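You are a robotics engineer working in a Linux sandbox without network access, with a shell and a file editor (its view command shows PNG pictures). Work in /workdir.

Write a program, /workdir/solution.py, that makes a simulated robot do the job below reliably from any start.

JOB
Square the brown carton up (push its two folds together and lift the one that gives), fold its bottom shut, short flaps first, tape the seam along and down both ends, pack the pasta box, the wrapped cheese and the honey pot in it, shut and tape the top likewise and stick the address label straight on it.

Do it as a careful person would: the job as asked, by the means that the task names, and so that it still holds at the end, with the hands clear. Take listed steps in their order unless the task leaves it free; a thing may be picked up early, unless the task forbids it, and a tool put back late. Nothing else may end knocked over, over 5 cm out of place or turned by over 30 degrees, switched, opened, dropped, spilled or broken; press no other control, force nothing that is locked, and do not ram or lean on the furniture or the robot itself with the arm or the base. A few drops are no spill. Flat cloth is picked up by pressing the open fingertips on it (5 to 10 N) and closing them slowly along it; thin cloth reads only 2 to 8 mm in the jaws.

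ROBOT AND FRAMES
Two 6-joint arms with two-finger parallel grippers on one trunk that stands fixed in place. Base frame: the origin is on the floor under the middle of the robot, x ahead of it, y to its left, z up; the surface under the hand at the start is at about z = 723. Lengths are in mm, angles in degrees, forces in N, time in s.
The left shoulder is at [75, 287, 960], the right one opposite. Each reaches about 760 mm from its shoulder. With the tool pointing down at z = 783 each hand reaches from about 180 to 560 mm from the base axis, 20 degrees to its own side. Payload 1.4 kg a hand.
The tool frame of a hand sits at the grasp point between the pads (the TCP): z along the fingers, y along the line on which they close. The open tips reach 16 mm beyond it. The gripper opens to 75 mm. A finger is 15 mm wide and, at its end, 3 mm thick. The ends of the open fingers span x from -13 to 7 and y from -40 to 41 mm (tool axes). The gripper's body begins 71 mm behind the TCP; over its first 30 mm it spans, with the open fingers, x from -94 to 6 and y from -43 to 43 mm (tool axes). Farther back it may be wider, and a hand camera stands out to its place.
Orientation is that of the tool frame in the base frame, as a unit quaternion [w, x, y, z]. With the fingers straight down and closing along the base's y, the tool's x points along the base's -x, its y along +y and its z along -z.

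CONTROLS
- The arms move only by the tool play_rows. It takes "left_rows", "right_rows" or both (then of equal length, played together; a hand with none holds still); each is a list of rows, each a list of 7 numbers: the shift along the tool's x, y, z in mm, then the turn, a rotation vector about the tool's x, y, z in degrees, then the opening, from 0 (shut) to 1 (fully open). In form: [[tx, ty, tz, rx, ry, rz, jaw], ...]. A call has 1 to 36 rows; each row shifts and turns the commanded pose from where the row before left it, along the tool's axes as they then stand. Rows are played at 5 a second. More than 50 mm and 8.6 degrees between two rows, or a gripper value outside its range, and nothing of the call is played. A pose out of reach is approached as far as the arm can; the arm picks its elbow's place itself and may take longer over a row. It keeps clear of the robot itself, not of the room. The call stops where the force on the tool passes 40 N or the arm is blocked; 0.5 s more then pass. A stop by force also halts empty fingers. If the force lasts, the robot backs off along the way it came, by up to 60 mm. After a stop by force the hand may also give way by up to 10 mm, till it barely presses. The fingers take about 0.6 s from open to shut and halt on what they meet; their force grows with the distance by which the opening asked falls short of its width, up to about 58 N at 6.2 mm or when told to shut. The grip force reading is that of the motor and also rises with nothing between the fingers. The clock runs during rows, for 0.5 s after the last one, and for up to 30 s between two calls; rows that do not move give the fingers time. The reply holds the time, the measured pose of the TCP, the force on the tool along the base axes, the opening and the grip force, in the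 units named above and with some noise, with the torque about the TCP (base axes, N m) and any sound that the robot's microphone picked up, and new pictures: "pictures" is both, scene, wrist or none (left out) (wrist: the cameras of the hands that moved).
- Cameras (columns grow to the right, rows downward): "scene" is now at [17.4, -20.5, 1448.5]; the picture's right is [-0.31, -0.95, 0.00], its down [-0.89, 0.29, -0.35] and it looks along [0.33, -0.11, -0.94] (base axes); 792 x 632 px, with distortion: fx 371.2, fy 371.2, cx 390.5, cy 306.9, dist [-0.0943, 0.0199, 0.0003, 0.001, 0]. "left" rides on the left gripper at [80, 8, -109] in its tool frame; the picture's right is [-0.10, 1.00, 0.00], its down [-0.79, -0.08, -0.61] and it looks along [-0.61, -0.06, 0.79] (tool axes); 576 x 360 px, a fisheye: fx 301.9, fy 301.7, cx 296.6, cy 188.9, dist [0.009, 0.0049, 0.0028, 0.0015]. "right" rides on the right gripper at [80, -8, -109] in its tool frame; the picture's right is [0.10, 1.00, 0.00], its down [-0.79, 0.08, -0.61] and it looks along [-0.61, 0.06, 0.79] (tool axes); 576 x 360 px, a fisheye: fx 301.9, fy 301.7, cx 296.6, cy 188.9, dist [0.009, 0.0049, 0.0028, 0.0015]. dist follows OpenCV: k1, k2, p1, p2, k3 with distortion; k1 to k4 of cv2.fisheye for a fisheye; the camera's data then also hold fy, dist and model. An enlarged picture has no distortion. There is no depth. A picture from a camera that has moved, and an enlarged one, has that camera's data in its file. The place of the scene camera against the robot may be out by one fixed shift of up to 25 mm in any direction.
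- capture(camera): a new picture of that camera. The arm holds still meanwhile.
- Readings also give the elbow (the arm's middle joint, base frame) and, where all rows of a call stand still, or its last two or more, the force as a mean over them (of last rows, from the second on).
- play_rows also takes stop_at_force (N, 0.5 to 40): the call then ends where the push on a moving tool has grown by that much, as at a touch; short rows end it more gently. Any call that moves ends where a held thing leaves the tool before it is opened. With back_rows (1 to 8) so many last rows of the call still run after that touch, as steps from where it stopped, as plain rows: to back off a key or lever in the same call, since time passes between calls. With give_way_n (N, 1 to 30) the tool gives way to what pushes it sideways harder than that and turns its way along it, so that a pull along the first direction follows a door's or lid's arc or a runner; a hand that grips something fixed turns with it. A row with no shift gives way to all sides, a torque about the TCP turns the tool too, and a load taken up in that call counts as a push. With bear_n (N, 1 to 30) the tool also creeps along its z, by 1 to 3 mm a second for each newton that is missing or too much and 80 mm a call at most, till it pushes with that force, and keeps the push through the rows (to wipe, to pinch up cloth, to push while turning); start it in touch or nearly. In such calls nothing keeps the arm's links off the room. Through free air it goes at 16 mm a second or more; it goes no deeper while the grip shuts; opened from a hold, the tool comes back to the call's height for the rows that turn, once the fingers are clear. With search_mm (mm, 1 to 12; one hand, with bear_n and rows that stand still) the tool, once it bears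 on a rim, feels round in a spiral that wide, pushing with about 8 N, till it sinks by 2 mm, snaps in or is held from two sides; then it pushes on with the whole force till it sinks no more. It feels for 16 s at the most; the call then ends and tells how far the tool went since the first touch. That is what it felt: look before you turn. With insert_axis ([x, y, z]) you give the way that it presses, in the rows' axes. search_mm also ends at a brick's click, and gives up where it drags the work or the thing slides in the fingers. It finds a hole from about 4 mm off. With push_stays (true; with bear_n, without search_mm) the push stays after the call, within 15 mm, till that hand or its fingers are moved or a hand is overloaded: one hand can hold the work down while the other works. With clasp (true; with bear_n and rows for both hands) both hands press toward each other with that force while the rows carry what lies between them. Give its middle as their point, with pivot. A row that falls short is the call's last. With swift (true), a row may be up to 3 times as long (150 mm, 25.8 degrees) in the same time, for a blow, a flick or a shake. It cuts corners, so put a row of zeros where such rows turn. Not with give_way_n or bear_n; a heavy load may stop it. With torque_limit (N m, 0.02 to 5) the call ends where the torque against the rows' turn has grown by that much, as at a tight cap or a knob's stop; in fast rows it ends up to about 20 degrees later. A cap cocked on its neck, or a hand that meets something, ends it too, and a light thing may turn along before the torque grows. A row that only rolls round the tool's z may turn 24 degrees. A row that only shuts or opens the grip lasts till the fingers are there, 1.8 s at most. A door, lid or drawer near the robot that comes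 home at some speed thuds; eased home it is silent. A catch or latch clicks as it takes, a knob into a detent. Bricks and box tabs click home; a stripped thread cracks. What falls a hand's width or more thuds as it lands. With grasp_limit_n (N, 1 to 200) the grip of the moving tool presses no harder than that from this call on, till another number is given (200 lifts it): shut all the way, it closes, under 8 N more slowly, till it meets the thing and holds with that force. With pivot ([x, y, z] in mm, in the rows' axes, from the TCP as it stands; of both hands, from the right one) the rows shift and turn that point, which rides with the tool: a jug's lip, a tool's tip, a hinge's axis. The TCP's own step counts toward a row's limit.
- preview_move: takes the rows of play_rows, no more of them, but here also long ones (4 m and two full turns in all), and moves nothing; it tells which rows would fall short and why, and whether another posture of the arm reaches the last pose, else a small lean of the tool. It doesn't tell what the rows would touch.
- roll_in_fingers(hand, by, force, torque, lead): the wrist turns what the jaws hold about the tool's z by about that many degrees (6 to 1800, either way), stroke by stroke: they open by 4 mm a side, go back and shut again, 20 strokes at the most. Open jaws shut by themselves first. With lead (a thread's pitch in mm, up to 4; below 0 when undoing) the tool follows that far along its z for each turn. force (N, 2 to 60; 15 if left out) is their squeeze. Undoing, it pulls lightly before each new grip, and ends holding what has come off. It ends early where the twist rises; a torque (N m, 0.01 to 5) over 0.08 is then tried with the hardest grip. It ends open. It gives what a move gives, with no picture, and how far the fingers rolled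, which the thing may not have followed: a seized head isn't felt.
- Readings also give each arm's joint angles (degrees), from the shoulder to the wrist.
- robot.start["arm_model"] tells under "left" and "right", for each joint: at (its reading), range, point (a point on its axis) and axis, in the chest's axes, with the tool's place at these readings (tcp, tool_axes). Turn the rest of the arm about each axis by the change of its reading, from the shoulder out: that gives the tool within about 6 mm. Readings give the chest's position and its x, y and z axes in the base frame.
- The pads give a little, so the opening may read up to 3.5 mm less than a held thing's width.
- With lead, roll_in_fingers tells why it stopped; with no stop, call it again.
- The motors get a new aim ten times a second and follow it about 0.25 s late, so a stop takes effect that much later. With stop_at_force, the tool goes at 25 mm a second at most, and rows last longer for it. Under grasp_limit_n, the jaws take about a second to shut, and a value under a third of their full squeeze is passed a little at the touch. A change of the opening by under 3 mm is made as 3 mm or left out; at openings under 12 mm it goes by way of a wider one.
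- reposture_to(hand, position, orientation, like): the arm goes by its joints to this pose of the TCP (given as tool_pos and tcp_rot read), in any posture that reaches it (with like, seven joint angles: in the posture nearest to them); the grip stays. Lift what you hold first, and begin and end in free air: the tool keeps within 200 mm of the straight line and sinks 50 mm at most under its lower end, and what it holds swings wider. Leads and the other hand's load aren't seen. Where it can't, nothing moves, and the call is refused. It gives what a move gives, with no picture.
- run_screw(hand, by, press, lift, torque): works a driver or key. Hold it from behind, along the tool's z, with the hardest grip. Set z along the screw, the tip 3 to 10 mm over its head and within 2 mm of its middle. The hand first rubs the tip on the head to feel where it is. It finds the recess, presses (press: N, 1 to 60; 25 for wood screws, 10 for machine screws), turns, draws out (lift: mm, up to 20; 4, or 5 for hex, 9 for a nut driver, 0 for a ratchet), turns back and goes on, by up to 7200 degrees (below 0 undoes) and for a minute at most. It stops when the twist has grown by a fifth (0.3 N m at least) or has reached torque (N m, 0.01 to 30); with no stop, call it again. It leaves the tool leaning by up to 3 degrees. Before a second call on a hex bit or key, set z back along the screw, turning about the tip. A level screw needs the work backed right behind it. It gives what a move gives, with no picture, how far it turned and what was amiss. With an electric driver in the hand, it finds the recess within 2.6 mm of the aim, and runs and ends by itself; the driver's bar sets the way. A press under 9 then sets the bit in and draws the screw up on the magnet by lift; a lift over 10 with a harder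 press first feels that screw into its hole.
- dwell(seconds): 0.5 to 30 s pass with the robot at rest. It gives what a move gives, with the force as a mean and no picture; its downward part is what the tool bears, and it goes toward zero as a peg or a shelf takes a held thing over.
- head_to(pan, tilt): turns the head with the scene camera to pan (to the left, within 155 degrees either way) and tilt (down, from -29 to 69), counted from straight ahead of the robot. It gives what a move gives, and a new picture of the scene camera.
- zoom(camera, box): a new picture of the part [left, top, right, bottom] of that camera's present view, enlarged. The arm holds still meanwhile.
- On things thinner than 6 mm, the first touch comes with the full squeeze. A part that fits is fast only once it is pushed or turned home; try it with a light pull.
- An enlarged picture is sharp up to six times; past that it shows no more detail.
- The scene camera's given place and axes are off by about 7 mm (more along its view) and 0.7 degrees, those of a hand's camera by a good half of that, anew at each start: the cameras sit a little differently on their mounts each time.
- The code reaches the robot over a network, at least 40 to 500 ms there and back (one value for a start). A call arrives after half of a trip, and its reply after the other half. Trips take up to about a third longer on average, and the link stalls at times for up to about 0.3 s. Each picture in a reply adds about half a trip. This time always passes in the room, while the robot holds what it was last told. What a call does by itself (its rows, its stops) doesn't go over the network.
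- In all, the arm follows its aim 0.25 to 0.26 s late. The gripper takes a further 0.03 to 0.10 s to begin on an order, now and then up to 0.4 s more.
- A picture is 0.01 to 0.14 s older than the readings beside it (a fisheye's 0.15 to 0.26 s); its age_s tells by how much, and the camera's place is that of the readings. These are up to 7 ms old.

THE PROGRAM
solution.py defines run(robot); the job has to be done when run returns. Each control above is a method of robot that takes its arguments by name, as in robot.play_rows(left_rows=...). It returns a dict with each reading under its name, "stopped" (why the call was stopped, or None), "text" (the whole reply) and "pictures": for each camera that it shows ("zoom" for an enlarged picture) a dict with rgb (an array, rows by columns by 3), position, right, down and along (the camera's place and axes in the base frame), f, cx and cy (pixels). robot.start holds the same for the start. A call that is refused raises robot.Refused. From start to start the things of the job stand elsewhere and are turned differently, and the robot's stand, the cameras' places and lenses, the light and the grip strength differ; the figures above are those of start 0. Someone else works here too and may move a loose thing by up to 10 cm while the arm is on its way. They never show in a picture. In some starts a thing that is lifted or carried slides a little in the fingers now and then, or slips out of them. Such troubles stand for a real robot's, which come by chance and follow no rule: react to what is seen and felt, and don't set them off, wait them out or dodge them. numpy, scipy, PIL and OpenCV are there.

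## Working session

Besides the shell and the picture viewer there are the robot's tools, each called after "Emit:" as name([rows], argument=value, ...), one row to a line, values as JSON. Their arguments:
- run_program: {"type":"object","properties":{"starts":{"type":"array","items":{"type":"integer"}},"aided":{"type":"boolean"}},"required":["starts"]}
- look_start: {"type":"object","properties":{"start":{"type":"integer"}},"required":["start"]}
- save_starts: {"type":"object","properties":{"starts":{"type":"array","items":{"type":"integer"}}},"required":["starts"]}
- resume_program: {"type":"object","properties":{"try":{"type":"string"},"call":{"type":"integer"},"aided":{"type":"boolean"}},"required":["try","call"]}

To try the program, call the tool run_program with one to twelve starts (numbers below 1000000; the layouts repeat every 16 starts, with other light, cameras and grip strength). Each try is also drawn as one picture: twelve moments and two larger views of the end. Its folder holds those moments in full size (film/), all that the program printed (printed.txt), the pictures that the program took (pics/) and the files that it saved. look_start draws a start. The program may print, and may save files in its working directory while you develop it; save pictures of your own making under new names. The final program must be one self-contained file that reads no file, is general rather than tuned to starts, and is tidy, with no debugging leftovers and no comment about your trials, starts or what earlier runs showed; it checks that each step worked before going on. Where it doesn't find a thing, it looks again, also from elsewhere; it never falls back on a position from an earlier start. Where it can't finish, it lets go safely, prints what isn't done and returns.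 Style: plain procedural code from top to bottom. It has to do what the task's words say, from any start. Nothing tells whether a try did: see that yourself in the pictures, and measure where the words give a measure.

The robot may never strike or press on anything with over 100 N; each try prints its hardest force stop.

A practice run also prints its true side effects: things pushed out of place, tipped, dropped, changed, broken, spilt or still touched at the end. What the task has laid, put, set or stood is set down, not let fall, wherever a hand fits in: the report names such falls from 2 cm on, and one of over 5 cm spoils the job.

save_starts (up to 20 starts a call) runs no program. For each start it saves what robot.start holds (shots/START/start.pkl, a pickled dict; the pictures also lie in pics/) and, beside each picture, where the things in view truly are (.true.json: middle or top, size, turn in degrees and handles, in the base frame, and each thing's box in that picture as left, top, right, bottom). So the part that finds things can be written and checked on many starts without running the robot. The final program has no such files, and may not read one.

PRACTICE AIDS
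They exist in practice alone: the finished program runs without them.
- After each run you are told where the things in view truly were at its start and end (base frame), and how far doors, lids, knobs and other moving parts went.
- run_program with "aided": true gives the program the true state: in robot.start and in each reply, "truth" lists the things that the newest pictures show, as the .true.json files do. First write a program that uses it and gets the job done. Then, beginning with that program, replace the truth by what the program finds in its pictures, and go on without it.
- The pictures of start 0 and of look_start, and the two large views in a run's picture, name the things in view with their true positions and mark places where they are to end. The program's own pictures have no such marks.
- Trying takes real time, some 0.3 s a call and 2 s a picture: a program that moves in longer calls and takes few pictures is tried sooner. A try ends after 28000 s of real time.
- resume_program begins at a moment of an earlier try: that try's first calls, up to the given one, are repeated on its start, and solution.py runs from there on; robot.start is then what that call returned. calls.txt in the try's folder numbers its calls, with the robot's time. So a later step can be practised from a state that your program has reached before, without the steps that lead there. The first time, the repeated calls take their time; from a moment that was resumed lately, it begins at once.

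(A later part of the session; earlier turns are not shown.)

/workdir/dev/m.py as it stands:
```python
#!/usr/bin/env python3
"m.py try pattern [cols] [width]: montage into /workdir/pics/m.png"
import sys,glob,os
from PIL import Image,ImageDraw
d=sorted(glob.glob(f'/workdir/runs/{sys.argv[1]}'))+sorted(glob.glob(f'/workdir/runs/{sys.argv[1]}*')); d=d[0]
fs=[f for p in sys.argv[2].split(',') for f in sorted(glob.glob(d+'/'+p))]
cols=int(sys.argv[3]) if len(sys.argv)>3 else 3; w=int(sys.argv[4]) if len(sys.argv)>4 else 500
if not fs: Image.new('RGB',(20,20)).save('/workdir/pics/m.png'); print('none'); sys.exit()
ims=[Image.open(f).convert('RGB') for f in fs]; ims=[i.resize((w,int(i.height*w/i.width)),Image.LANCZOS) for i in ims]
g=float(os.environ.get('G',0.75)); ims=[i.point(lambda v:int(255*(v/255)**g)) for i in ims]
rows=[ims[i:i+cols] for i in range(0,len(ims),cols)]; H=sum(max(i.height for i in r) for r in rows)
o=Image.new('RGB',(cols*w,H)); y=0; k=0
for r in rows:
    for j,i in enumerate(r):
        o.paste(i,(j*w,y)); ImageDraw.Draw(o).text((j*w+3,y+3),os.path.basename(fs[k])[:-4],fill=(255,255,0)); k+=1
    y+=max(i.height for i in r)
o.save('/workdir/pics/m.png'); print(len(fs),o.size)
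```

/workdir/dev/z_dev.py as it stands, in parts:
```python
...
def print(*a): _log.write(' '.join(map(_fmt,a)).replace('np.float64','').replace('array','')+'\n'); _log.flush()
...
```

```bash
cd /workdir && cat src/c_seeing.py
```

```text
# ---------------------------------------------------------------- pictures

def picture_from(data, hand=None):
    """A picture with its camera set where it truly is, its slopes, and the parts of the robot in its way."""
    eye, axes = vec(*data["position"]), np.column_stack([data["right"], data["down"], data["along"]])
    light = np.log(cv2.GaussianBlur(data["rgb"].astype(np.float32), (0, 0), 1.1) + 12)
    channels = np.dstack([light.mean(2), 2.5 * (light[..., 0] - light[..., 1]), 2 * (light[..., 1] - light[..., 2])])
    balls = {h: body_balls(h, read_joints(h), read_gap(h), loaded=False) for h in SIDE}
    picture = {"light": light, "slopes": [cv2.Sobel(channels, cv2.CV_32F, 1 - k, k, scale=1 / 8) for k in (0, 1)],
               "size": vec(*light.shape[1::-1]), "focal": vec(data["f"], data.get("fy", data["f"])),
               "centre": vec(data["cx"], data["cy"]), "dist": data.get("dist"), "fisheye": data.get("model") == "fisheye"}
    if hand is None:
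        picture.update(eye=WORLD["scene"][0] @ eye + WORLD["scene"][1], axes=WORLD["scene"][0] @ axes)
    else:
        place, tool = read_pose(hand)
        picture.update(hand=hand, joints=read_joints(hand), mount=(tool.T @ (eye - place), tool.T @ axes))
        picture["eye"], picture["axes"] = hand_camera(picture, ARM[hand]["errors"])
        balls[hand] = balls[hand][3:]
    return {**picture, "robot": np.vstack(list(balls.values()))}


def hand_camera(picture, errors):
    """Place and axes of a hand's camera; the last six errors are those of its mount."""
    place, tool = true_pose(picture["hand"], picture["joints"], errors)
    return place + tool @ (picture["mount"][0] + errors[11:14]), tool @ turn(errors[14:17]) @ picture["mount"][1]


def project(picture, points):
    seen = (points - picture["eye"]) @ picture["axes"]
    flat, k = seen[..., :2], picture["dist"]
    if picture["fisheye"]:
        radius = norm(flat)[..., None] + 1e-9
        angle = np.arctan2(radius, seen[..., 2:])
        flat = flat / radius * angle * np.polyval([*k[::-1], 1], angle ** 2)
    else:
        flat = flat / np.maximum(seen[..., 2:], 1)
        if k is not None and len(k):
            flat = flat * np.polyval([k[1], k[0], 1], (flat ** 2).sum(-1, keepdims=True))
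    return picture["centre"] + picture["focal"] * flat


def scene_picture(place, half):
    """An enlarged picture from the scene camera that reaches `half` mm to either side of a place."""
    whole = WORLD["view"]
    reach = np.minimum(half * whole["focal"][0] / ((place - whole["eye"]) @ whole["axes"][:, 2]), whole["size"] / 2 - 1)
    middle = np.clip(project(whole, place), reach, whole["size"] - reach)
    box = [int(v) for v in (*(middle - reach), *(middle + reach))]
    return picture_from(call("zoom", camera="scene", box=box)["pictures"]["zoom"])


def hand_picture(hand):
    return picture_from(call("capture", camera=hand)["pictures"][hand], hand)


def in_view(picture, points, solids):
    """Which points are in the picture, and behind neither the solids nor the robot."""
    pixels, rays = project(picture, points), points - picture["eye"]
    seen = (pixels > 3).all(1) & (pixels < picture["size"] - 4).all(1) & (rays @ picture["axes"][:, 2] > 10)
    for middle, axes, half in solids:
        start, step, half = (picture["eye"] - middle) @ axes, rays @ axes + 1e-9, np.maximum(half - 0.8, 0.05)
        a, b = (-half - start) / step, (half - start) / step
        enter, leave = np.minimum(a, b).max(1), np.maximum(a, b).min(1)
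        seen &= (enter >= leave) | (enter > 1 - 2 / norm(rays)) | (leave < 0)
    to_balls, length = picture["robot"][:, :3] - picture["eye"], norm(rays)[:, None]
    along = rays / length @ to_balls.T
    nearest = np.clip(along, 0, length)
    return seen & ((to_balls ** 2).sum(1) - 2 * nearest * along + nearest ** 2 > (picture["robot"][:, 3] + 3) ** 2).all(1)


def normals_in(picture, points, tangents):
    """The pixels of edge points, and the edges' normals there."""
    pixels = project(picture, points)
    run = project(picture, points + tangents) - pixels
    return pixels, run[:, ::-1] * (1, -1) / (norm(run)[:, None] + 1e-9)


def clearness(slope):
    slope = np.maximum(slope, 0)
    return slope ** 2 / (slope ** 2 + 0.02 ** 2)


def edge_peaks(picture, pixels, normals, reach, count):
    """Offsets (px) and clearness of the clearest edges along the normals through the pixels."""
    steps, tangents = np.arange(-reach - 1, reach + 2), normals[:, ::-1] * (-1, 1)
    spots = pixels[:, None] + normals[:, None] * steps[:, None]
    gx, gy = (np.mean([cv2.remap(slope, (spots + side * tangents[:, None]).astype(np.float32), None, cv2.INTER_LINEAR)
                       for side in (-3, 0, 3)], 0) for slope in picture["slopes"])
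    across, along = (norm(gx * d[:, 0, None, None] + gy * d[:, 1, None, None]) for d in (normals, tangents))
    before, here, after = across[:, :-2], across[:, 1:-1], across[:, 2:]
    height = np.where((here > before) & (here >= after), here - 1.5 * along[:, 1:-1], 0)
    offset = np.clip(steps[1:-1] + 0.5 * (before - after) / np.minimum(before - 2 * here + after, -1e-9), -reach, reach)
    best = np.argsort(-height, 1)[:, :count]
    return np.take_along_axis(offset, best, 1), clearness(np.take_along_axis(height, best, 1))


def fit(picture, model, guess, spread, tries=150):
    """Finds the values, within about `spread` of the guess, that lay a model's edges on those in the picture.

    model(values) gives edge points, their tangents and the solids that may hide them. The result holds
    the values, their covariance, the count of points in view and the share of these that met an edge.
    """
    dice, eye = np.random.default_rng(0), np.eye(len(guess))
    found = np.zeros(len(guess))
    for stage, (widest, starts) in enumerate(((70, tries), (25, tries // 2), (6, 8), (4, 8))):
        values = guess + found * spread
        points, tangents, solids = model(values)
        seen = in_view(picture, points, solids)
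        if seen.sum() < 8:
            return {"values": values, "covariance": np.diag(spread ** 2), "count": 0, "share": 0.0}
        pixels, normals = normals_in(picture, points[seen], tangents[seen])
        gain = np.column_stack([((project(picture, model(values + 0.01 * spread * e)[0][seen]) - pixels) * normals).sum(1)
                                for e in eye]) / 0.01
        reach = int(np.clip(2.2 * np.percentile(norm(gain), 75), 4, widest))
        offsets, clear = edge_peaks(picture, pixels, normals, reach, 7 if stage < 2 else 3)
        squares = (gain[:, :, None] * gain[:, None, :]).reshape(len(gain), -1)
        trials = dice.normal(size=(starts, len(guess)))
        trials *= (1, dice.random(trials.shape) < 0.3, 0.05, 0.03)[stage]
        trials[0] = 0
        for blur in ((7, 7, 5, 5, 3.5, 3.5, 2.5, 2.5, 1.8, 1.8), (4, 3, 2.5, 2.5, 1.8, 1.8), (2.5, 1.8, 1.3, 1.3, 1.3))[min(stage, 2)]:
            weights = clear * np.exp(-0.5 * ((offsets - (trials @ gain.T)[..., None]) / blur) ** 2)
            targets, weights = offsets[np.arange(len(gain)), weights.argmax(2)], weights.max(2)
            best = (weights.sum(1) - ((trials + found) ** 2).sum(1)).argmax()
            firmness = (weights @ squares).reshape(-1, *eye.shape) / blur ** 2 + 2 * eye
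            trials = np.linalg.solve(firmness, ((weights * targets) @ gain / blur ** 2 - 2 * found)[..., None])[..., 0]
        found = found + trials[best]
    return {"values": guess + found * spread, "covariance": np.linalg.inv(firmness[best]) * np.outer(spread, spread),
            "count": int(seen.sum()), "share": float(weights[best].mean())}


def edge_maps(picture, slack):
    """For eight directions, how clear an edge runs that way within `slack` pixels of each pixel."""
    gx, gy = picture["slopes"]
    xx, xy, yy = (cv2.blur((a * b).sum(2), (3, 3)) for a, b in ((gx, gx), (gx, gy), (gy, gy)))
    maps = []
    for angle in np.arange(8) * 22.5:
        across = np.maximum(xx * cos(angle) ** 2 + xy * sin(2 * angle) + yy * sin(angle) ** 2, 0)
        clear = clearness(np.sqrt(across) - 2.5 * np.sqrt(np.maximum(xx + yy - across, 0))).astype(np.float32)
        maps.append(cv2.GaussianBlur(cv2.dilate(clear, np.ones((slack + 1,) * 2)), (0, 0), 0.4 * slack + 0.3))
    return np.array(maps)


def direction_of(normals):
    return np.round(heading(normals.T) / 22.5).astype(int) % 8


def pixel_values(picture, layers, layer, points):
    """The values of the given layers at the points' pixels; NaN outside the picture."""
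    pixels = project(picture, points) + 0.5
    inside = ((pixels > 0) & (pixels < picture["size"])).all(-1)
    pixels = (pixels * inside[..., None]).astype(int)
    return np.where(inside, layers[layer, pixels[..., 1], pixels[..., 0]], np.nan)


def mean_seen(values, unseen):
    return np.nan_to_num(values, nan=unseen).mean(-1)


def colour_contrast(picture, colour, inside, outside):
    """How far, from 0 to 1, the points inside have more of a colour than those outside."""
    layer = (picture["light"] @ colour)[None]
    more = pixel_values(picture, layer, 0, inside) - pixel_values(picture, layer, 0, outside)
    return mean_seen(np.clip(more, -0.5, 1), 0)


def redness(picture, points):
    return pixel_values(picture, (picture["light"] @ (X - Y))[None], 0, points)


def search(picture, model, middle, reach, yaws, step, paint=None, count=4):
    """The places and turns, within `reach` of the middle, at which a model suits the picture best.

    model(x, y, yaw) gives edges as for fit, and paint(x, y, yaw) what colour_contrast takes.
    """
    xs, ys = (np.arange(-(r // step), r // step + 1) * step for r in np.broadcast_to(reach, 2))
    shifts = np.array([(x, y, 0) for x in xs for y in ys], float)[:, None]
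    maps = edge_maps(picture, int(step * picture["focal"][0] / norm(vec(*middle[:2], MAT_Z) - picture["eye"])) + 1)
    scores = []
    for yaw in yaws:
        points, tangents, solids = model(*middle[:2], yaw)
        seen = in_view({**picture, "robot": picture["robot"][:0], "centre": picture["centre"] + 5e3,
                        "size": picture["size"] + 1e4}, points, solids)
        points, tangents = points[seen], tangents[seen]
        direction = direction_of(normals_in(picture, points, tangents)[1])
        scores.append(mean_seen(pixel_values(picture, maps, direction, points + shifts), 0.1))
        if paint:
            colour, inside, outside = paint(*middle[:2], yaw)
            scores[-1] += 0.4 * colour_contrast(picture, colour, inside + shifts, outside + shifts)
    scores, spots = np.array(scores), []
    for _ in range(count):
        k, i = np.unravel_index(scores.argmax(), scores.shape)
        spots.append(vec(*(middle[:2] + shifts[i, 0, :2]), yaws[k]))
        scores[np.ix_(np.abs(np.array(yaws) - yaws[k]) < 12, norm(shifts[:, 0] - shifts[i, 0]) < 3.5 * step)] = -9
    return spots


# ---------------------------------------------------------------- shapes

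def lines(ends, spacing=9):
    """Points and tangents spread along lines."""
    points, tangents = [], []
    for a, b in np.array(ends, float):
        count = max(1, round(norm(b - a) / spacing))
        points += [a + (b - a) * (k + 0.5) / count for k in range(count)]
        tangents += [unit(b - a)] * count
    return np.array(points), np.array(tangents)


def rectangle(a, b, z, x=0):
    corners = [(x - a, -b, z), (x + a, -b, z), (x + a, b, z), (x - a, b, z)]
    return list(zip(corners, corners[1:] + corners[:1]))


def circle(x, y, z, radius, count=24):
    corners = [(x + radius * cos(a), y + radius * sin(a), z) for a in np.arange(count) * 360 / count]
    return list(zip(corners, corners[1:] + corners[:1]))


def post(x, y, low, high, radius):
    """Solids that together come close to an upright cylinder."""
    return [(vec(x, y, (low + high) / 2), turn(Z * a), vec(0.96 * radius, 0.28 * radius, (high - low) / 2)) for a in range(0, 180, 30)]


def cuboid(a, b, height):
    return rectangle(a, b, 0) + rectangle(a, b, height) + [((x, y, 0), (x, y, height)) for x in (-a, a) for y in (-b, b)]


def shape(edges, solids, colour, inside, outside, spacing=9):
    return {"edges": lines(edges, spacing), "solids": solids, "colour": vec(*colour),
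            "inside": np.array(inside, float), "outside": np.array(outside, float)}


def ring(a, b, z, x=0, y=0):
    """Twelve points round a rectangle."""
    return [(x + a * i, y + b * j, z) for i in (-1, -0.33, 0.33, 1) for j in (-1, -0.33, 0.33, 1) if max(abs(i), abs(j)) == 1]


def flat_carton_edges():
    edges = [((-50, -202, 10), (50, -202, 10)), ((-50, 202, 5), (50, 202, 5))]
    for s in (-1, 1):
        edges += [((s * 133.3, -197, 13), (s * 133.3, 37, 13)), ((s * 129.3, 44, 12), (s * 129.3, 198, 7.5)),
                  ((s * 53, -198, 13), (s * 130, -198, 13)), ((s * 50, 199, 7), (s * 126, 199, 7)),
                  ((s * 55, 37, 13), (s * 130, 37, 13)), ((s * 52, 43, 12), (s * 126, 43, 12))]
    return edges


ROLL, ROLLER, ROLLER_RADIUS = vec(129, 27, 29), vec(235, -34, 29), 12.0
SHAPES = {
    "mat": shape(rectangle(175, 225, 0), [], (-4, 4, 0), ring(165, 215, 0), ring(185, 235, 0), 10),
    "flat carton": shape(flat_carton_edges(), [block((-137, -208, -2), (137, 208, 5))], (4, -4, 0),
                         ring(120, 190, 12), ring(145, 215, 0), 10),
    "pasta box": shape(cuboid(55, 26, 60), [block((-55, -26, 0), (55, 26, 60))], (-1.3, 0, 1.3),
                       ring(44, 17, 60), ring(85, 65, 30), 6),
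    "wrapped cheese": shape(rectangle(33, 18, 40) + rectangle(48.5, 23.5, 38.5), [block((-47, -22, 0), (47, 22, 38))],
                            (1.7, -1.7, 0), ring(24, 13, 40), ring(42, 21.5, 40), 6),
    "honey pot": shape(circle(0, 0, 63, 25) + circle(0, 0, 53, 25) + circle(0, 0, 2, 25), post(0, 0, 0, 63, 25),
                       (1, 1, -2), ring(13, 13, 63)[::2] + ring(13, 13, 25)[::2], ring(55, 55, 30), 6),
    "tape gun": shape(circle(*ROLL[:2], 56, 37.5) + circle(*ROLL[:2], 56, 54) + circle(*ROLL[:2], 59, 14.5, 10)
                      + circle(*ROLLER[:2], 56, ROLLER_RADIUS, 10)
                      + [((-58, y, z), (60, y, z)) for y, z in ((-10, 43), (9.3, 15))],
                      [block((-61, -9, 16), (65, 9, 42)), block((200, -44, 3), (246, -5, 54))] + post(*ROLL[:2], 0, 55, 54),
                      (2.5, -2.5, 0), ring(19, 19, 55, *ROLL[:2])[::2] + ring(50, 4, 44)[::2],
                      ring(50, 50, 55, *ROLL[:2])[::2] + ring(70, 45, 29)[::2]),
    "label": shape(rectangle(57, 38, 75) + rectangle(59, 60, 74, 26)[:3],
                   [block((-33, -60, 0), (85, 60, 73)), block((-57, -38, 72), (-30, 38, 74))], (0.4, 0.4, 0.4), ring(36, 34, 75, 17), ring(45, 50, 75, 27), 7),
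    "stuck label": shape(rectangle(57, 38, 0), [], (0, 0, 1.8), ring(52, 34, 0), ring(66, 43, 0), 6),
}


def placed(name, place, axes):
    """The edge points, tangents and solids of a thing at a pose."""
    points, tangents = SHAPES[name]["edges"]
    solids = [(place + axes @ middle, axes @ own, half) for middle, own, half in SHAPES[name]["solids"]]
    return place + points @ axes.T, tangents @ axes.T, solids


def painted(name, place, axes):
    return SHAPES[name]["colour"], *(place + SHAPES[name][part] @ axes.T for part in ("inside", "outside"))


def likeness(thing):
    return thing["share"] * min(1, thing["count"] / 30) + 0.5 * thing["colour"]


def locate(picture, name, middle, reach, yaws, step=5, floor=TABLE_Z, behind=()):
    """Looks for a thing that stands near the middle; gives its place, its turn and how well it fits."""
    def pose(x, y, yaw):
        return vec(x, y, floor), turn(Z * yaw)

    def model(*values):
        points, tangents, solids = placed(name, *pose(*values))
        return points, tangents, solids + list(behind)

    found = []
    for spot in search(picture, lambda *v: placed(name, *pose(*v)), middle, reach, yaws, step, lambda *v: painted(name, *pose(*v))):
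        result = fit(picture, lambda v: model(*v), spot, vec(step, step, 4 if len(yaws) > 1 else 0.5), 40)
        place, axes = pose(*result["values"])
        found.append({"place": place, "axes": axes, "yaw": result["values"][2], "solids": placed(name, place, axes)[2],
                      "share": result["share"], "count": result["count"],
                      "colour": float(colour_contrast(picture, *painted(name, place, axes)))})
    return max(found, key=likeness)
```

```bash
cd /workdir && for d in runs/10[124]_start*; do echo -n "$(basename $d): "; grep -E "inhand|saw tape gu 0" $d/log.txt | awk '{ if ($1=="saw") printf "| "; else printf "%s(%s) ", $2, $3 }'; echo; done | cut -c1-330; python3 dev/m.py 104_start49 "s1[89]*inhand.jpg" 3 560
```

```text
101_start1: | | | | 
101_start10: | 1.8(0.23) 2.0(0.21) 2.3(0.50) 1.0(0.50) | 1.5(0.28) 1.5(0.21) 1.8(0.48) 1.8(0.45) 
101_start11: 
101_start2: 
101_start4: | 2.5(0.41) 2.3(0.38) 2.8(0.49) 1.8(0.43) | 2.8(0.41) 2.8(0.38) 2.8(0.49) 1.8(0.38) 
101_start6: | 2.8(0.23) 2.8(0.19) 1.5(0.42) 1.8(0.54) 
101_start7: | 3.0(0.20) 3.3(0.16) 2.5(0.41) 1.8(0.44) 
101_start8: | 2.3(0.24) 1.3(0.31) 2.5(0.51) 2.5(0.42) | 2.5(0.25) 1.0(0.26) 2.3(0.58) 1.8(0.45) 
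102_start0: 
102_start12: | 1.0(0.19) 0.8(0.19) 2.5(0.50) 2.3(0.47) | 0.8(0.19) 9.5(0.02) 7.3(0.02) -9.0(0.06) 
102_start13: | 2.5(0.17) 2.3(0.18) 1.5(0.47) 1.3(0.39) 
102_start14: | 2.5(0.20) 2.5(0.20) 2.8(0.48) 2.3(0.43) | 2.3(0.21) 2.3(0.21) 2.0(0.50) 1.8(0.45) 
102_start15: | 2.3(0.16) 2.5(0.12) 6.5(0.42) 7.0(0.41) | 2.0(0.11) 2.3(0.09) 2.5(0.44) 2.0(0.44) 
102_start17: | 2.5(0.10) 1.3(0.13) 2.3(0.31) 2.5(0.24) | 2.3(0.08) 2.3(0.09) 3.3(0.29) 3.3(0.26) 
102_start2: | 2.0(0.25) 2.3(0.18) 7.0(0.36) 6.8(0.43) | 2.3(0.22) 1.3(0.18) 5.5(0.51) 5.0(0.37) 
102_start23: | 3.3(0.15) 3.8(0.11) 3.3(0.47) 3.3(0.47) | 2.8(0.15) 3.0(0.13) 2.8(0.44) 1.5(0.45) 
102_start27: | 2.5(0.28) 1.8(0.42) 1.8(0.32) 9.3(0.20) | 2.8(0.33) 2.3(0.42) 9.8(0.26) | 2.5(0.28) 2.0(0.41) 9.8(0.25) | 2.8(0.29) 2.0(0.42) 10.0(0.24) | 3.0(0.29) 2.3(0.41) 9.5(0.25) | 3.0(0.28) 2.3(0.40) 9.8(0.26) | 2.5(0.30) 4.8(0.37) 11.3(0.32) | 2.8(0.34) | 2.8(0.51) 2.5(0.42) 12.0(0.35) | 2.8(0.48) 2.0(0.41) 9.3(0.25) | 2.
102_start3: | 2.8(0.12) 2.8(0.11) 6.3(0.56) 6.0(0.47) | 3.3(0.15) 3.3(0.11) 2.8(0.61) 1.5(0.46) 
102_start5: | 2.0(0.19) 2.0(0.12) 1.0(0.48) 0.8(0.46) | 2.0(0.18) 2.0(0.12) 1.5(0.47) | 1.8(0.18) 1.8(0.13) 2.0(0.49) 2.0(0.50) 
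102_start9: | 2.0(0.18) 1.8(0.19) 4.0(0.38) 3.5(0.35) | 1.5(0.13) 2.3(0.20) 0.8(0.19) 3.3(0.39) 
104_start32: | 1.0(0.59) -6.0(0.15) 36.0(0.39) | 0.8(0.63) 1.0(0.57) 2.0(0.37) 1.8(0.52) | 1.0(0.57) | 0.5(0.56) 0.5(0.53) 1.5(0.33) 1.8(0.56) | 0.8(0.49) 1.0(0.47) 2.3(0.38) 2.3(0.50) | 0.8(0.56) 1.0(0.53) 4.3(0.53) 4.0(0.56) | 0.8(0.57) 1.0(0.54) 3.8(0.55) 2.8(0.55) 
104_start34: | 2.0(0.41) 1.8(0.40) 2.5(0.42) 2.0(0.42) | 2.0(0.40) 2.0(0.40) 4.5(0.64) 5.0(0.34) 
104_start36: | 2.0(0.23) 3.5(0.21) 2.5(0.37) 2.8(0.38) | 2.8(0.23) 3.3(0.21) 2.3(0.37) 2.3(0.40) 
104_start38: | 1.5(0.40) 1.5(0.37) 2.3(0.52) 2.3(0.61) 
104_start39: | 1.8(0.33) 2.0(0.31) 2.5(0.49) 3.0(0.56) | 2.0(0.34) 2.0(0.29) 3.0(0.52) 2.3(0.45) 
104_start40: | 1.0(0.33) 1.3(0.28) 2.0(0.52) 2.0(0.51) | 1.0(0.31) 0.8(0.26) 1.8(0.59) 1.0(0.50) 
104_start42: | 1.5(0.33) 2.5(0.26) 2.8(0.44) 2.5(0.44) | 1.8(0.33) 2.3(0.27) 2.8(0.43) 2.8(0.48) 
104_start43: | 1.0(0.50) 1.0(0.53) 1.5(0.69) 1.8(0.56) | 1.0(0.52) 0.8(0.55) 1.0(0.68) 0.5(0.55) | 1.0(0.47) 1.3(0.47) 2.0(0.52) 1.8(0.54) 
104_start44: | 0.5(0.42) 27.5(0.11) | 0.8(0.46) 0.3(0.45) 1.5(0.71) 1.5(0.67) | 0.5(0.44) 1.0(0.42) 2.0(0.78) 2.0(0.71) 
104_start45: | 1.5(0.39) 1.5(0.37) 1.8(0.61) 1.8(0.62) | 1.3(0.37) 1.3(0.36) 2.0(0.52) 1.5(0.49) 
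104_start47: | 2.8(0.28) 2.5(0.24) 2.5(0.40) 2.0(0.41) | 1.8(0.28) 2.5(0.26) 4.8(0.64) 4.8(0.59) 
104_start49: | 18.8(0.30) 2.5(0.31) 2.0(0.48) 2.5(0.53) 1.0(0.43) -1.2(0.27) | 19.3(0.31) 2.8(0.32) 2.8(0.55) 2.3(0.50) 0.3(0.37) -2.2(0.23) | 19.8(0.34) 2.8(0.29) 3.0(0.56) 1.8(0.48) -0.2(0.36) -2.5(0.21) | 1.8(0.31) 2.0(0.33) 2.5(0.45) 2.5(0.51) | 19.3(0.30) 2.5(0.30) 2.5(0.46) 1.8(0.43) 0.3(0.29) -3.0(0.16) | 19.5(0.31) 2.8(0
3 (1680, 350)
```

View /workdir/pics/m.png

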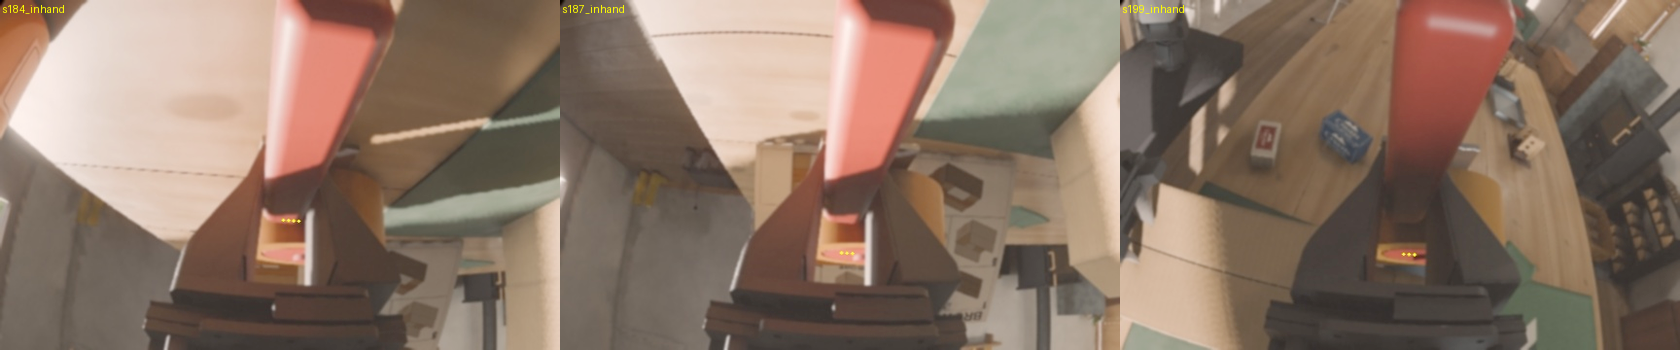

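```bash
cd /workdir && grep -E "inhand|RETRY|down " runs/104_start32/log.txt | cut -c1-160 | head -14; echo; grep -E "inhand|RETRY|down " runs/104_start44/log.txt | cut -c1-160 | head -7; mkdir -p /tmp/v && rm -f /tmp/v/*; python3 - <<'E'
import glob, cv2, numpy as np
fs = sorted(glob.glob('runs/104_start32/s4*inhand.jpg'))[:3] + sorted(glob.glob('runs/104_start44/s1*inhand.jpg'))[:3]
ims=[]
for f in fs:
    im=cv2.imread(f); cv2.putText(im,f[9:],(4,14),0,0.5,(0,255,255),1); ims.append(cv2.resize(im,(576,360)))
while len(ims)%3: ims.append(ims[0]*0)
cv2.imwrite('pics/m.png',np.vstack([np.hstack(ims[i:i+3]) for i in range(0,len(ims),3)]))
E
```

```text
RETRY fold_bottom 183 the short flaps do not stay down
RETRY fold_bottom 243 the short flaps do not stay down
RETRY fold_bottom 302 the short flaps do not stay down
RETRY fold_bottom 362 the short flaps do not stay down
  inhand 1.0 0.59 21.8 ('true', ([ 37.7,   1.2, -24.5]), ([-80.4,  17.5,  47. ]))
  inhand -6.0 0.15 21.4 ('true', ([ 44.3,   0.6, -34. ]), ([-38.4,  17.6,  85.5]))
  inhand 36.0 0.39 21.4 ('true', ([50.8,  0.9, -7.4]), ([-66.8,  10.7,  67.1]))
RETRY tape_seam 475 the tape gun has slid too far in the fingers
RETRY tape_seam 508 the tape gun is not to be seen
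  down [-1.  1.  3.] [-3.  0.  1.]
  inhand 0.8 0.63 21.8 ('true', ([ 37.3,   0.4, -25.3]), ([-81.2,  17.5,  47.2]))
  inhand 1.0 0.57 21.8 ('true', ([ 37. ,  -0.1, -25.1]), ([-81.2,  17.2,  47.7]))
  inhand 2.0 0.37 21.8 ('true', ([ 34.9,  -0.6, -14.8]), ([-82.7,  13.6,  45.7]))
  inhand 1.8 0.52 21.8 ('true', ([ 38.4,   4.5, -21.8]), ([-81.7,  17.1,  46.5]))

  inhand 0.5 0.42 22.0 ('true', ([ 30.5,   7.6, -21.9]), ([-81.2,  16.5,  46.9]))
  inhand 27.5 0.11 21.2 ('true', ([55.6,  5.8, -5.6]), ([-76.8,  17.5,  52.6]))
RETRY tape_seam 192 the tape gun has slid too far in the fingers
  down [3. 0. 2.] [ 0. -1.  8.]
  inhand 0.8 0.46 22.0 ('true', ([ 31.5,   6.2, -22. ]), ([-81.1,  17.6,  47.2]))
  inhand 0.3 0.45 22.0 ('true', ([ 31.9,   5. , -21.4]), ([-80.5,  17.6,  48.4]))
  inhand 1.5 0.71 22.0 ('true', ([ 33.9,   2.1, -15.1]), ([-81.7,  15.3,  47.3]))
```

View /workdir/pics/m.png

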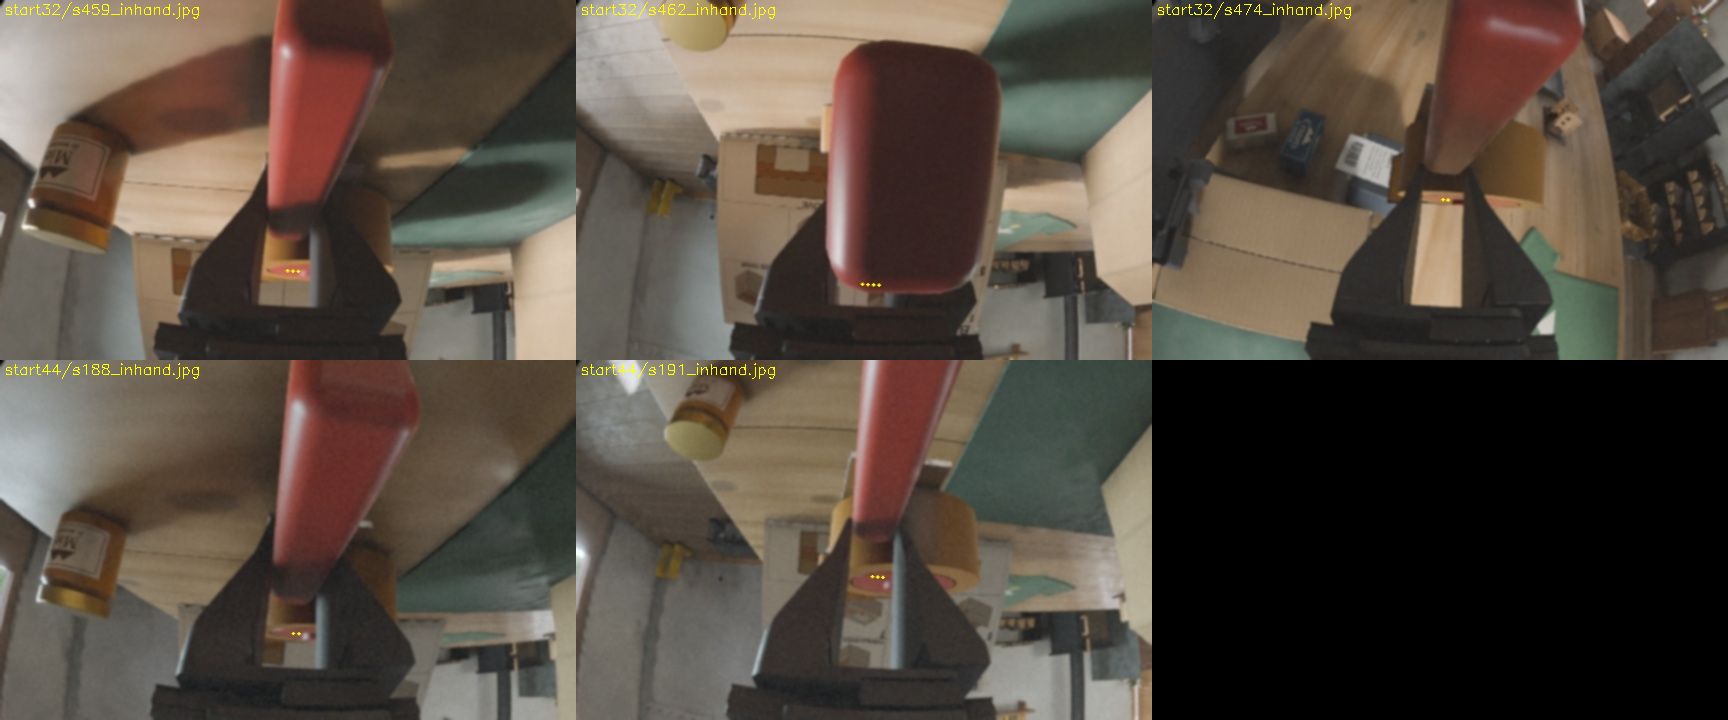

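```bash
cd /workdir && python3 - <<'E'
import glob,re,numpy as np
from scipy.spatial.transform import Rotation as R
for f in sorted(glob.glob('runs/*/log.txt')):
    out=[];ref=None
    for l in open(f):
        if 'saw tape gu 0' in l: ref=None
        m=re.match(r"\s*inhand (\S+) (\S+) (\S+) \('true', \(\[(.*?)\]\), \(\[(.*?)\]\)",l)
        if m:
            p=np.array(eval(m[4])); r=R.from_rotvec(np.radians(eval(m[5])))
            if ref is None: ref=(float(m[3]),p,r,float(m[1])); continue
            rot=np.degrees((r*ref[2].inv()).as_rotvec())
            dg=float(m[3])-ref[0]
            if abs(dg)>0.15 or abs(float(m[1])-ref[3])>3.5 or abs(rot[1])>8:
                out.append('%+.1f/%.0f(%s)/%.0f'%(dg,float(m[1])-ref[3],m[2],rot[1]))
    if out: print(f[5:-8],' '.join(out)[:230])
E
grep -h -B1 -A3 "held thing left" runs/*/log.txt | grep -E "right hand\): the held" | wc -l;  grep -l -E "right hand has lost|gun has slipped" runs/*/log.txt
```

```text
094_start5 +0.0/4(0.45)/2 +0.0/4(0.41)/5
102_start12 -0.5/9(0.02)/14 -0.5/6(0.02)/15 -0.5/-10(0.06)/13
102_start15 +0.0/4(0.42)/4 +0.0/5(0.41)/5
102_start2 +0.0/5(0.36)/5 +0.0/5(0.43)/8
102_start27 +0.0/7(0.20)/-0 +0.0/7(0.26)/1 +0.0/7(0.25)/0 +0.0/7(0.24)/0 +0.0/6(0.25)/-0 +0.0/7(0.26)/0 +0.0/9(0.32)/4 +0.0/9(0.35)/6 +0.0/7(0.25)/0 +0.0/7(0.25)/1 +0.0/8(0.32)/3 +0.0/7(0.24)/1 +0.0/7(0.25)/1 +0.0/7(0.24)/0 +0.0/8(0.22)/1 +0.
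104_start32 -0.4/-7(0.15)/36 -0.4/35(0.39)/12
104_start44 -0.8/27(0.11)/5
104_start49 +0.0/-16(0.31)/-0 +0.0/-17(0.48)/-3 +0.0/-16(0.53)/-2 +0.0/-18(0.43)/-3 +0.0/-20(0.27)/-5 +0.0/-16(0.32)/0 +0.0/-16(0.55)/-2 +0.0/-17(0.50)/-3 +0.0/-19(0.37)/-5 +0.0/-22(0.23)/-8 +0.0/-17(0.29)/1 +0.0/-17(0.56)/-1 +0.0/-18(0.48)/-
4
runs/102_start12/log.txt
runs/102_start27/log.txt
runs/104_start32/log.txt
runs/104_start38/log.txt
```

```bash
cd /workdir && grep -n "" runs/104_start32/log.txt | sed -n '/MARK fold_bottom/,/MARK tape_bottom/p' | grep -v -E "wall #|roll #|corner #" | cut -c1-230 | head -70
```

```text
198:MARK fold_bottom 450 t 1416 19:55
199:  saw tape gu 1 [ 271. -439.] 0 err [ 6. -2.] 0 0.84 0.72 118
200:  saw tape gu 0 [ 268. -440.] 1 err [ 3. -3.] 1 0.64 0.75 77
201:     shift [-2.4 -0.4  0. ]
202:  TEXT 456 right hand out of reach, approached as far as the arm can: row 3 (row 3: the arm would meet the robot's body; short by 9.0 mm and 0.0 degrees)
203:  inhand 1.0 0.59 21.8 ('true', ([ 37.7,   1.2, -24.5]), ([-80.4,  17.5,  47. ]))
204:  inhand -6.0 0.15 21.4 ('true', ([ 44.3,   0.6, -34. ]), ([-38.4,  17.6,  85.5]))
205:  carton #465 [395. -35. 855.] yaw 8 sh 1 [92. 90. 55. 52.] 0.77 0.77 c1.00 | [391. -34. 854.] yaw 8 wall 90 B 102 101 54 54 T 0 1 -0 2
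206:  hold #469 [-6.  4. -8.] [-1.  3. 22.] 43.9 | [390. -33. 854.] yaw 8 wall 90 B 102 105 90 91 T 0 1 1 2
207:  track 0.68 84 [ 0.4 -0.4  0. ] -0.4 | [396. -35. 855.] 8 [390. -33. 854.] yaw 8
208:  inhand 36.0 0.39 21.4 ('true', ([50.8,  0.9, -7.4]), ([-66.8,  10.7,  67.1]))
209:RETRY tape_seam 475 the tape gun has slid too far in the fingers
210:  fail #476 | [391. -34. 854.] yaw 8 wall 90 B 102 105 90 91 T 0 1 0 2
211:Trouble while tape_bottom: the tape gun has slid too far in the fingers.
212:  TEXT 486 right hand out of reach, approached as far as the arm can: row 1 (row 1: the arm would meet the robot's body; short by 5.0 mm and 1.0 degrees)
213:  TEXT 487 right hand out of reach, approached as far as the arm can: row 1 (row 1: the arm would meet the robot's body; short by 8.0 mm and 2.0 degrees)
214:  TEXT 488 right hand out of reach, approached as far as the arm can: row 1 (row 1: the arm would meet the robot's body; short by 8.0 mm and 2.0 degrees)
215:  TEXT 489 right hand out of reach, approached as far as the arm can: row 1 (row 1: the arm would meet the robot's body; short by 8.0 mm and 2.0 degrees)
216:  TEXT 490 right hand out of reach, approached as far as the arm can: row 1 (row 1: the arm would meet the robot's body; short by 14.0 mm and 3.0 degrees)
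217:  TEXT 491 right hand out of reach, approached as far as the arm can: row 1 (row 1: the arm would meet the robot's body; short by 14.0 mm and 3.0 degrees)
218:  TEXT 492 right hand out of reach, approached as far as the arm can: row 1 (row 1: the arm would meet the robot's body; short by 13.0 mm and 3.0 degrees)
219:  TEXT 493 right hand out of reach, approached as far as the arm can: row 1 (row 1: the arm would meet the robot's body; short by 11.0 mm and 3.0 degrees)
220:  TEXT 494 right hand out of reach, approached as far as the arm can: row 1 (row 1: the arm would meet the robot's body; short by 14.0 mm and 3.0 degrees)
221:  TEXT 495 right hand out of reach, approached as far as the arm can: row 1 (row 1: the arm would meet the robot's body; short by 17.0 mm and 3.0 degrees)
222:  TEXT 496 right hand out of reach, approached as far as the arm can: row 1 (row 1: the arm would meet the robot's body; short by 21.0 mm and 3.0 degrees)
223:Trouble while letting go: a pose was out of reach.
224:  carton #499 [395. -35. 855.] yaw 8 sh 0 [92. 92. 52. 52.] 0.67 0.70 c1.00 | [391. -35. 854.] yaw 8 wall 90 B 102 101 54 54 T 0 1 -0 6
225:  saw tape gu 3 [ 453. -334.] 0 err [165. 161.] 34 0.24 0.25 118
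226:RETRY tape_seam 508 the tape gun is not to be seen
227:  fail #509 | [391. -35. 854.] yaw 8 wall 90 B 102 101 54 54 T 0 1 -0 6
228:Trouble while tape_bottom: the tape gun is not to be seen.
229:  TEXT 520 right hand out of reach, approached as far as the arm can: row 1 (row 1: the arm would meet the robot's body; short by 15.0 mm and 4.0 degrees)
230:  TEXT 521 right hand out of reach, approached as far as the arm can: row 1 (row 1: the arm would meet the robot's body; short by 12.0 mm and 2.0 degrees)
231:  TEXT 522 right hand out of reach, approached as far as the arm can: row 1 (row 1: the arm would meet the robot's body; short by 12.0 mm and 2.0 degrees)
232:  down [-1.  1.  3.] [-3.  0.  1.]
233:  TEXT 523 right hand out of reach, approached as far as the arm can: row 1 (row 1: the arm would meet the robot's body; short by 12.0 mm and 2.0 degrees)
234:  TEXT 524 right hand out of reach, approached as far as the arm can: row 1 (row 1: the arm would meet the robot's body; short by 14.0 mm and 3.0 degrees)
235:  TEXT 525 right hand out of reach, approached as far as the arm can: row 1 (row 1: the arm would meet the robot's body; short by 15.0 mm and 3.0 degrees)
236:  TEXT 526 right hand out of reach, approached as far as the arm can: row 1 (row 1: the arm would meet the robot's body; short by 15.0 mm and 3.0 degrees)
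237:  TEXT 527 right hand out of reach, approached as far as the arm can: row 1 (row 1: the arm would meet the robot's body; short by 10.0 mm and 3.0 degrees)
238:  TEXT 528 right hand out of reach, approached as far as the arm can: row 1 (row 1: the arm would meet the robot's body; short by 18.0 mm and 3.0 degrees)
239:  TEXT 529 right hand out of reach, approached as far as the arm can: row 1 (row 1: the arm would meet the robot's body; short by 28.0 mm and 3.0 degrees)
240:Trouble while letting go: a pose was out of reach.
241:  carton #531 [395. -35. 855.] yaw 8 sh 1 [101.  99.  55.  52.] 0.80 0.80 c1.00 | [391. -34. 854.] yaw 8 wall 90 B 102 101 54 54 T 0 1 -0 2
242:  saw tape gu 1 [ 256. -443.] 0 err [ 6. -2.] 1 0.85 0.72 118
243:  saw tape gu 0 [ 253. -444.] 0 err [ 3. -3.] 1 0.62 0.75 80
244:     shift [-2.  -0.3  0. ]
245:  inhand 0.8 0.63 21.8 ('true', ([ 37.3,   0.4, -25.3]), ([-81.2,  17.5,  47.2]))
246:  inhand 1.0 0.57 21.8 ('true', ([ 37. ,  -0.1, -25.1]), ([-81.2,  17.2,  47.7]))
247:  carton #546 [395. -35. 855.] yaw 8 sh 1 [101.  99.  55.  52.] 0.81 0.81 c1.00 | [391. -34. 854.] yaw 8 wall 90 B 102 101 54 54 T 0 1 -0 2
248:  hold #550 [-3.  3. -8.] [-2.  2. 22.] 44.5 | [390. -33. 854.] yaw 8 wall 90 B 102 105 91 91 T 0 1 1 1
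249:  track 0.66 85 [ 0.3 -0.8  0. ] -0.7 | [396. -36. 855.] 7 [390. -33. 854.] yaw 8
250:  inhand 2.0 0.37 21.8 ('true', ([ 34.9,  -0.6, -14.8]), ([-82.7,  13.6,  45.7]))
256:  edge #572 14 read [107.   4.  13.] true [107.  -1.  10.] rip 4 0 | [391. -34. 854.] yaw 8 90 B 102 105 91 91 T 0 1 0 2
261:  pushed [ 8. -2.  4.] [-10.   7.  -0.]
262:  track 0.57 156 [-5.2  5.3  0. ] 6.3 | [518. -14. 855.] 14 [512. -12. 854.] yaw 13
268:  hold top (10, 15, -45) 32.4 [-2. -4. -5.] [-3.  4. 22.]
269:  inhand 1.8 0.52 21.8 ('true', ([ 38.4,   4.5, -21.8]), ([-81.7,  17.1,  46.5]))
270:  track 0.57 112 [ 1.6 -7.4  0. ] -0.1 | [519. -21. 855.] 14 [514. -20. 854.] yaw 13
280:  TEXT 624 heard: snap
281:  cut #625 44 read [-114.    7.  -41.] true [-137.   11.  -52.] rip 17 1 | [516. -22. 854.] yaw 13 90 B 105 103 91 91 T 0 1 -6 8
282:  down [1. 1. 0.] [-2. -0.  3.]
283:  carton #639 [518. -15. 855.] yaw 14 sh 1 [92. 92. 90. 90.] 0.70 0.70 c1.00 | [513. -14. 854.] yaw 13 wall 90 B 105 103 91 91 T 0 1 1 1
284:  tape 67 66 69 71 72 72 73 72 72 71 71 70 23 21 21 22 23 23 21 -2 -1 -1 -4 -1
285:MARK tape_bottom 641 t 1724 20:04
```

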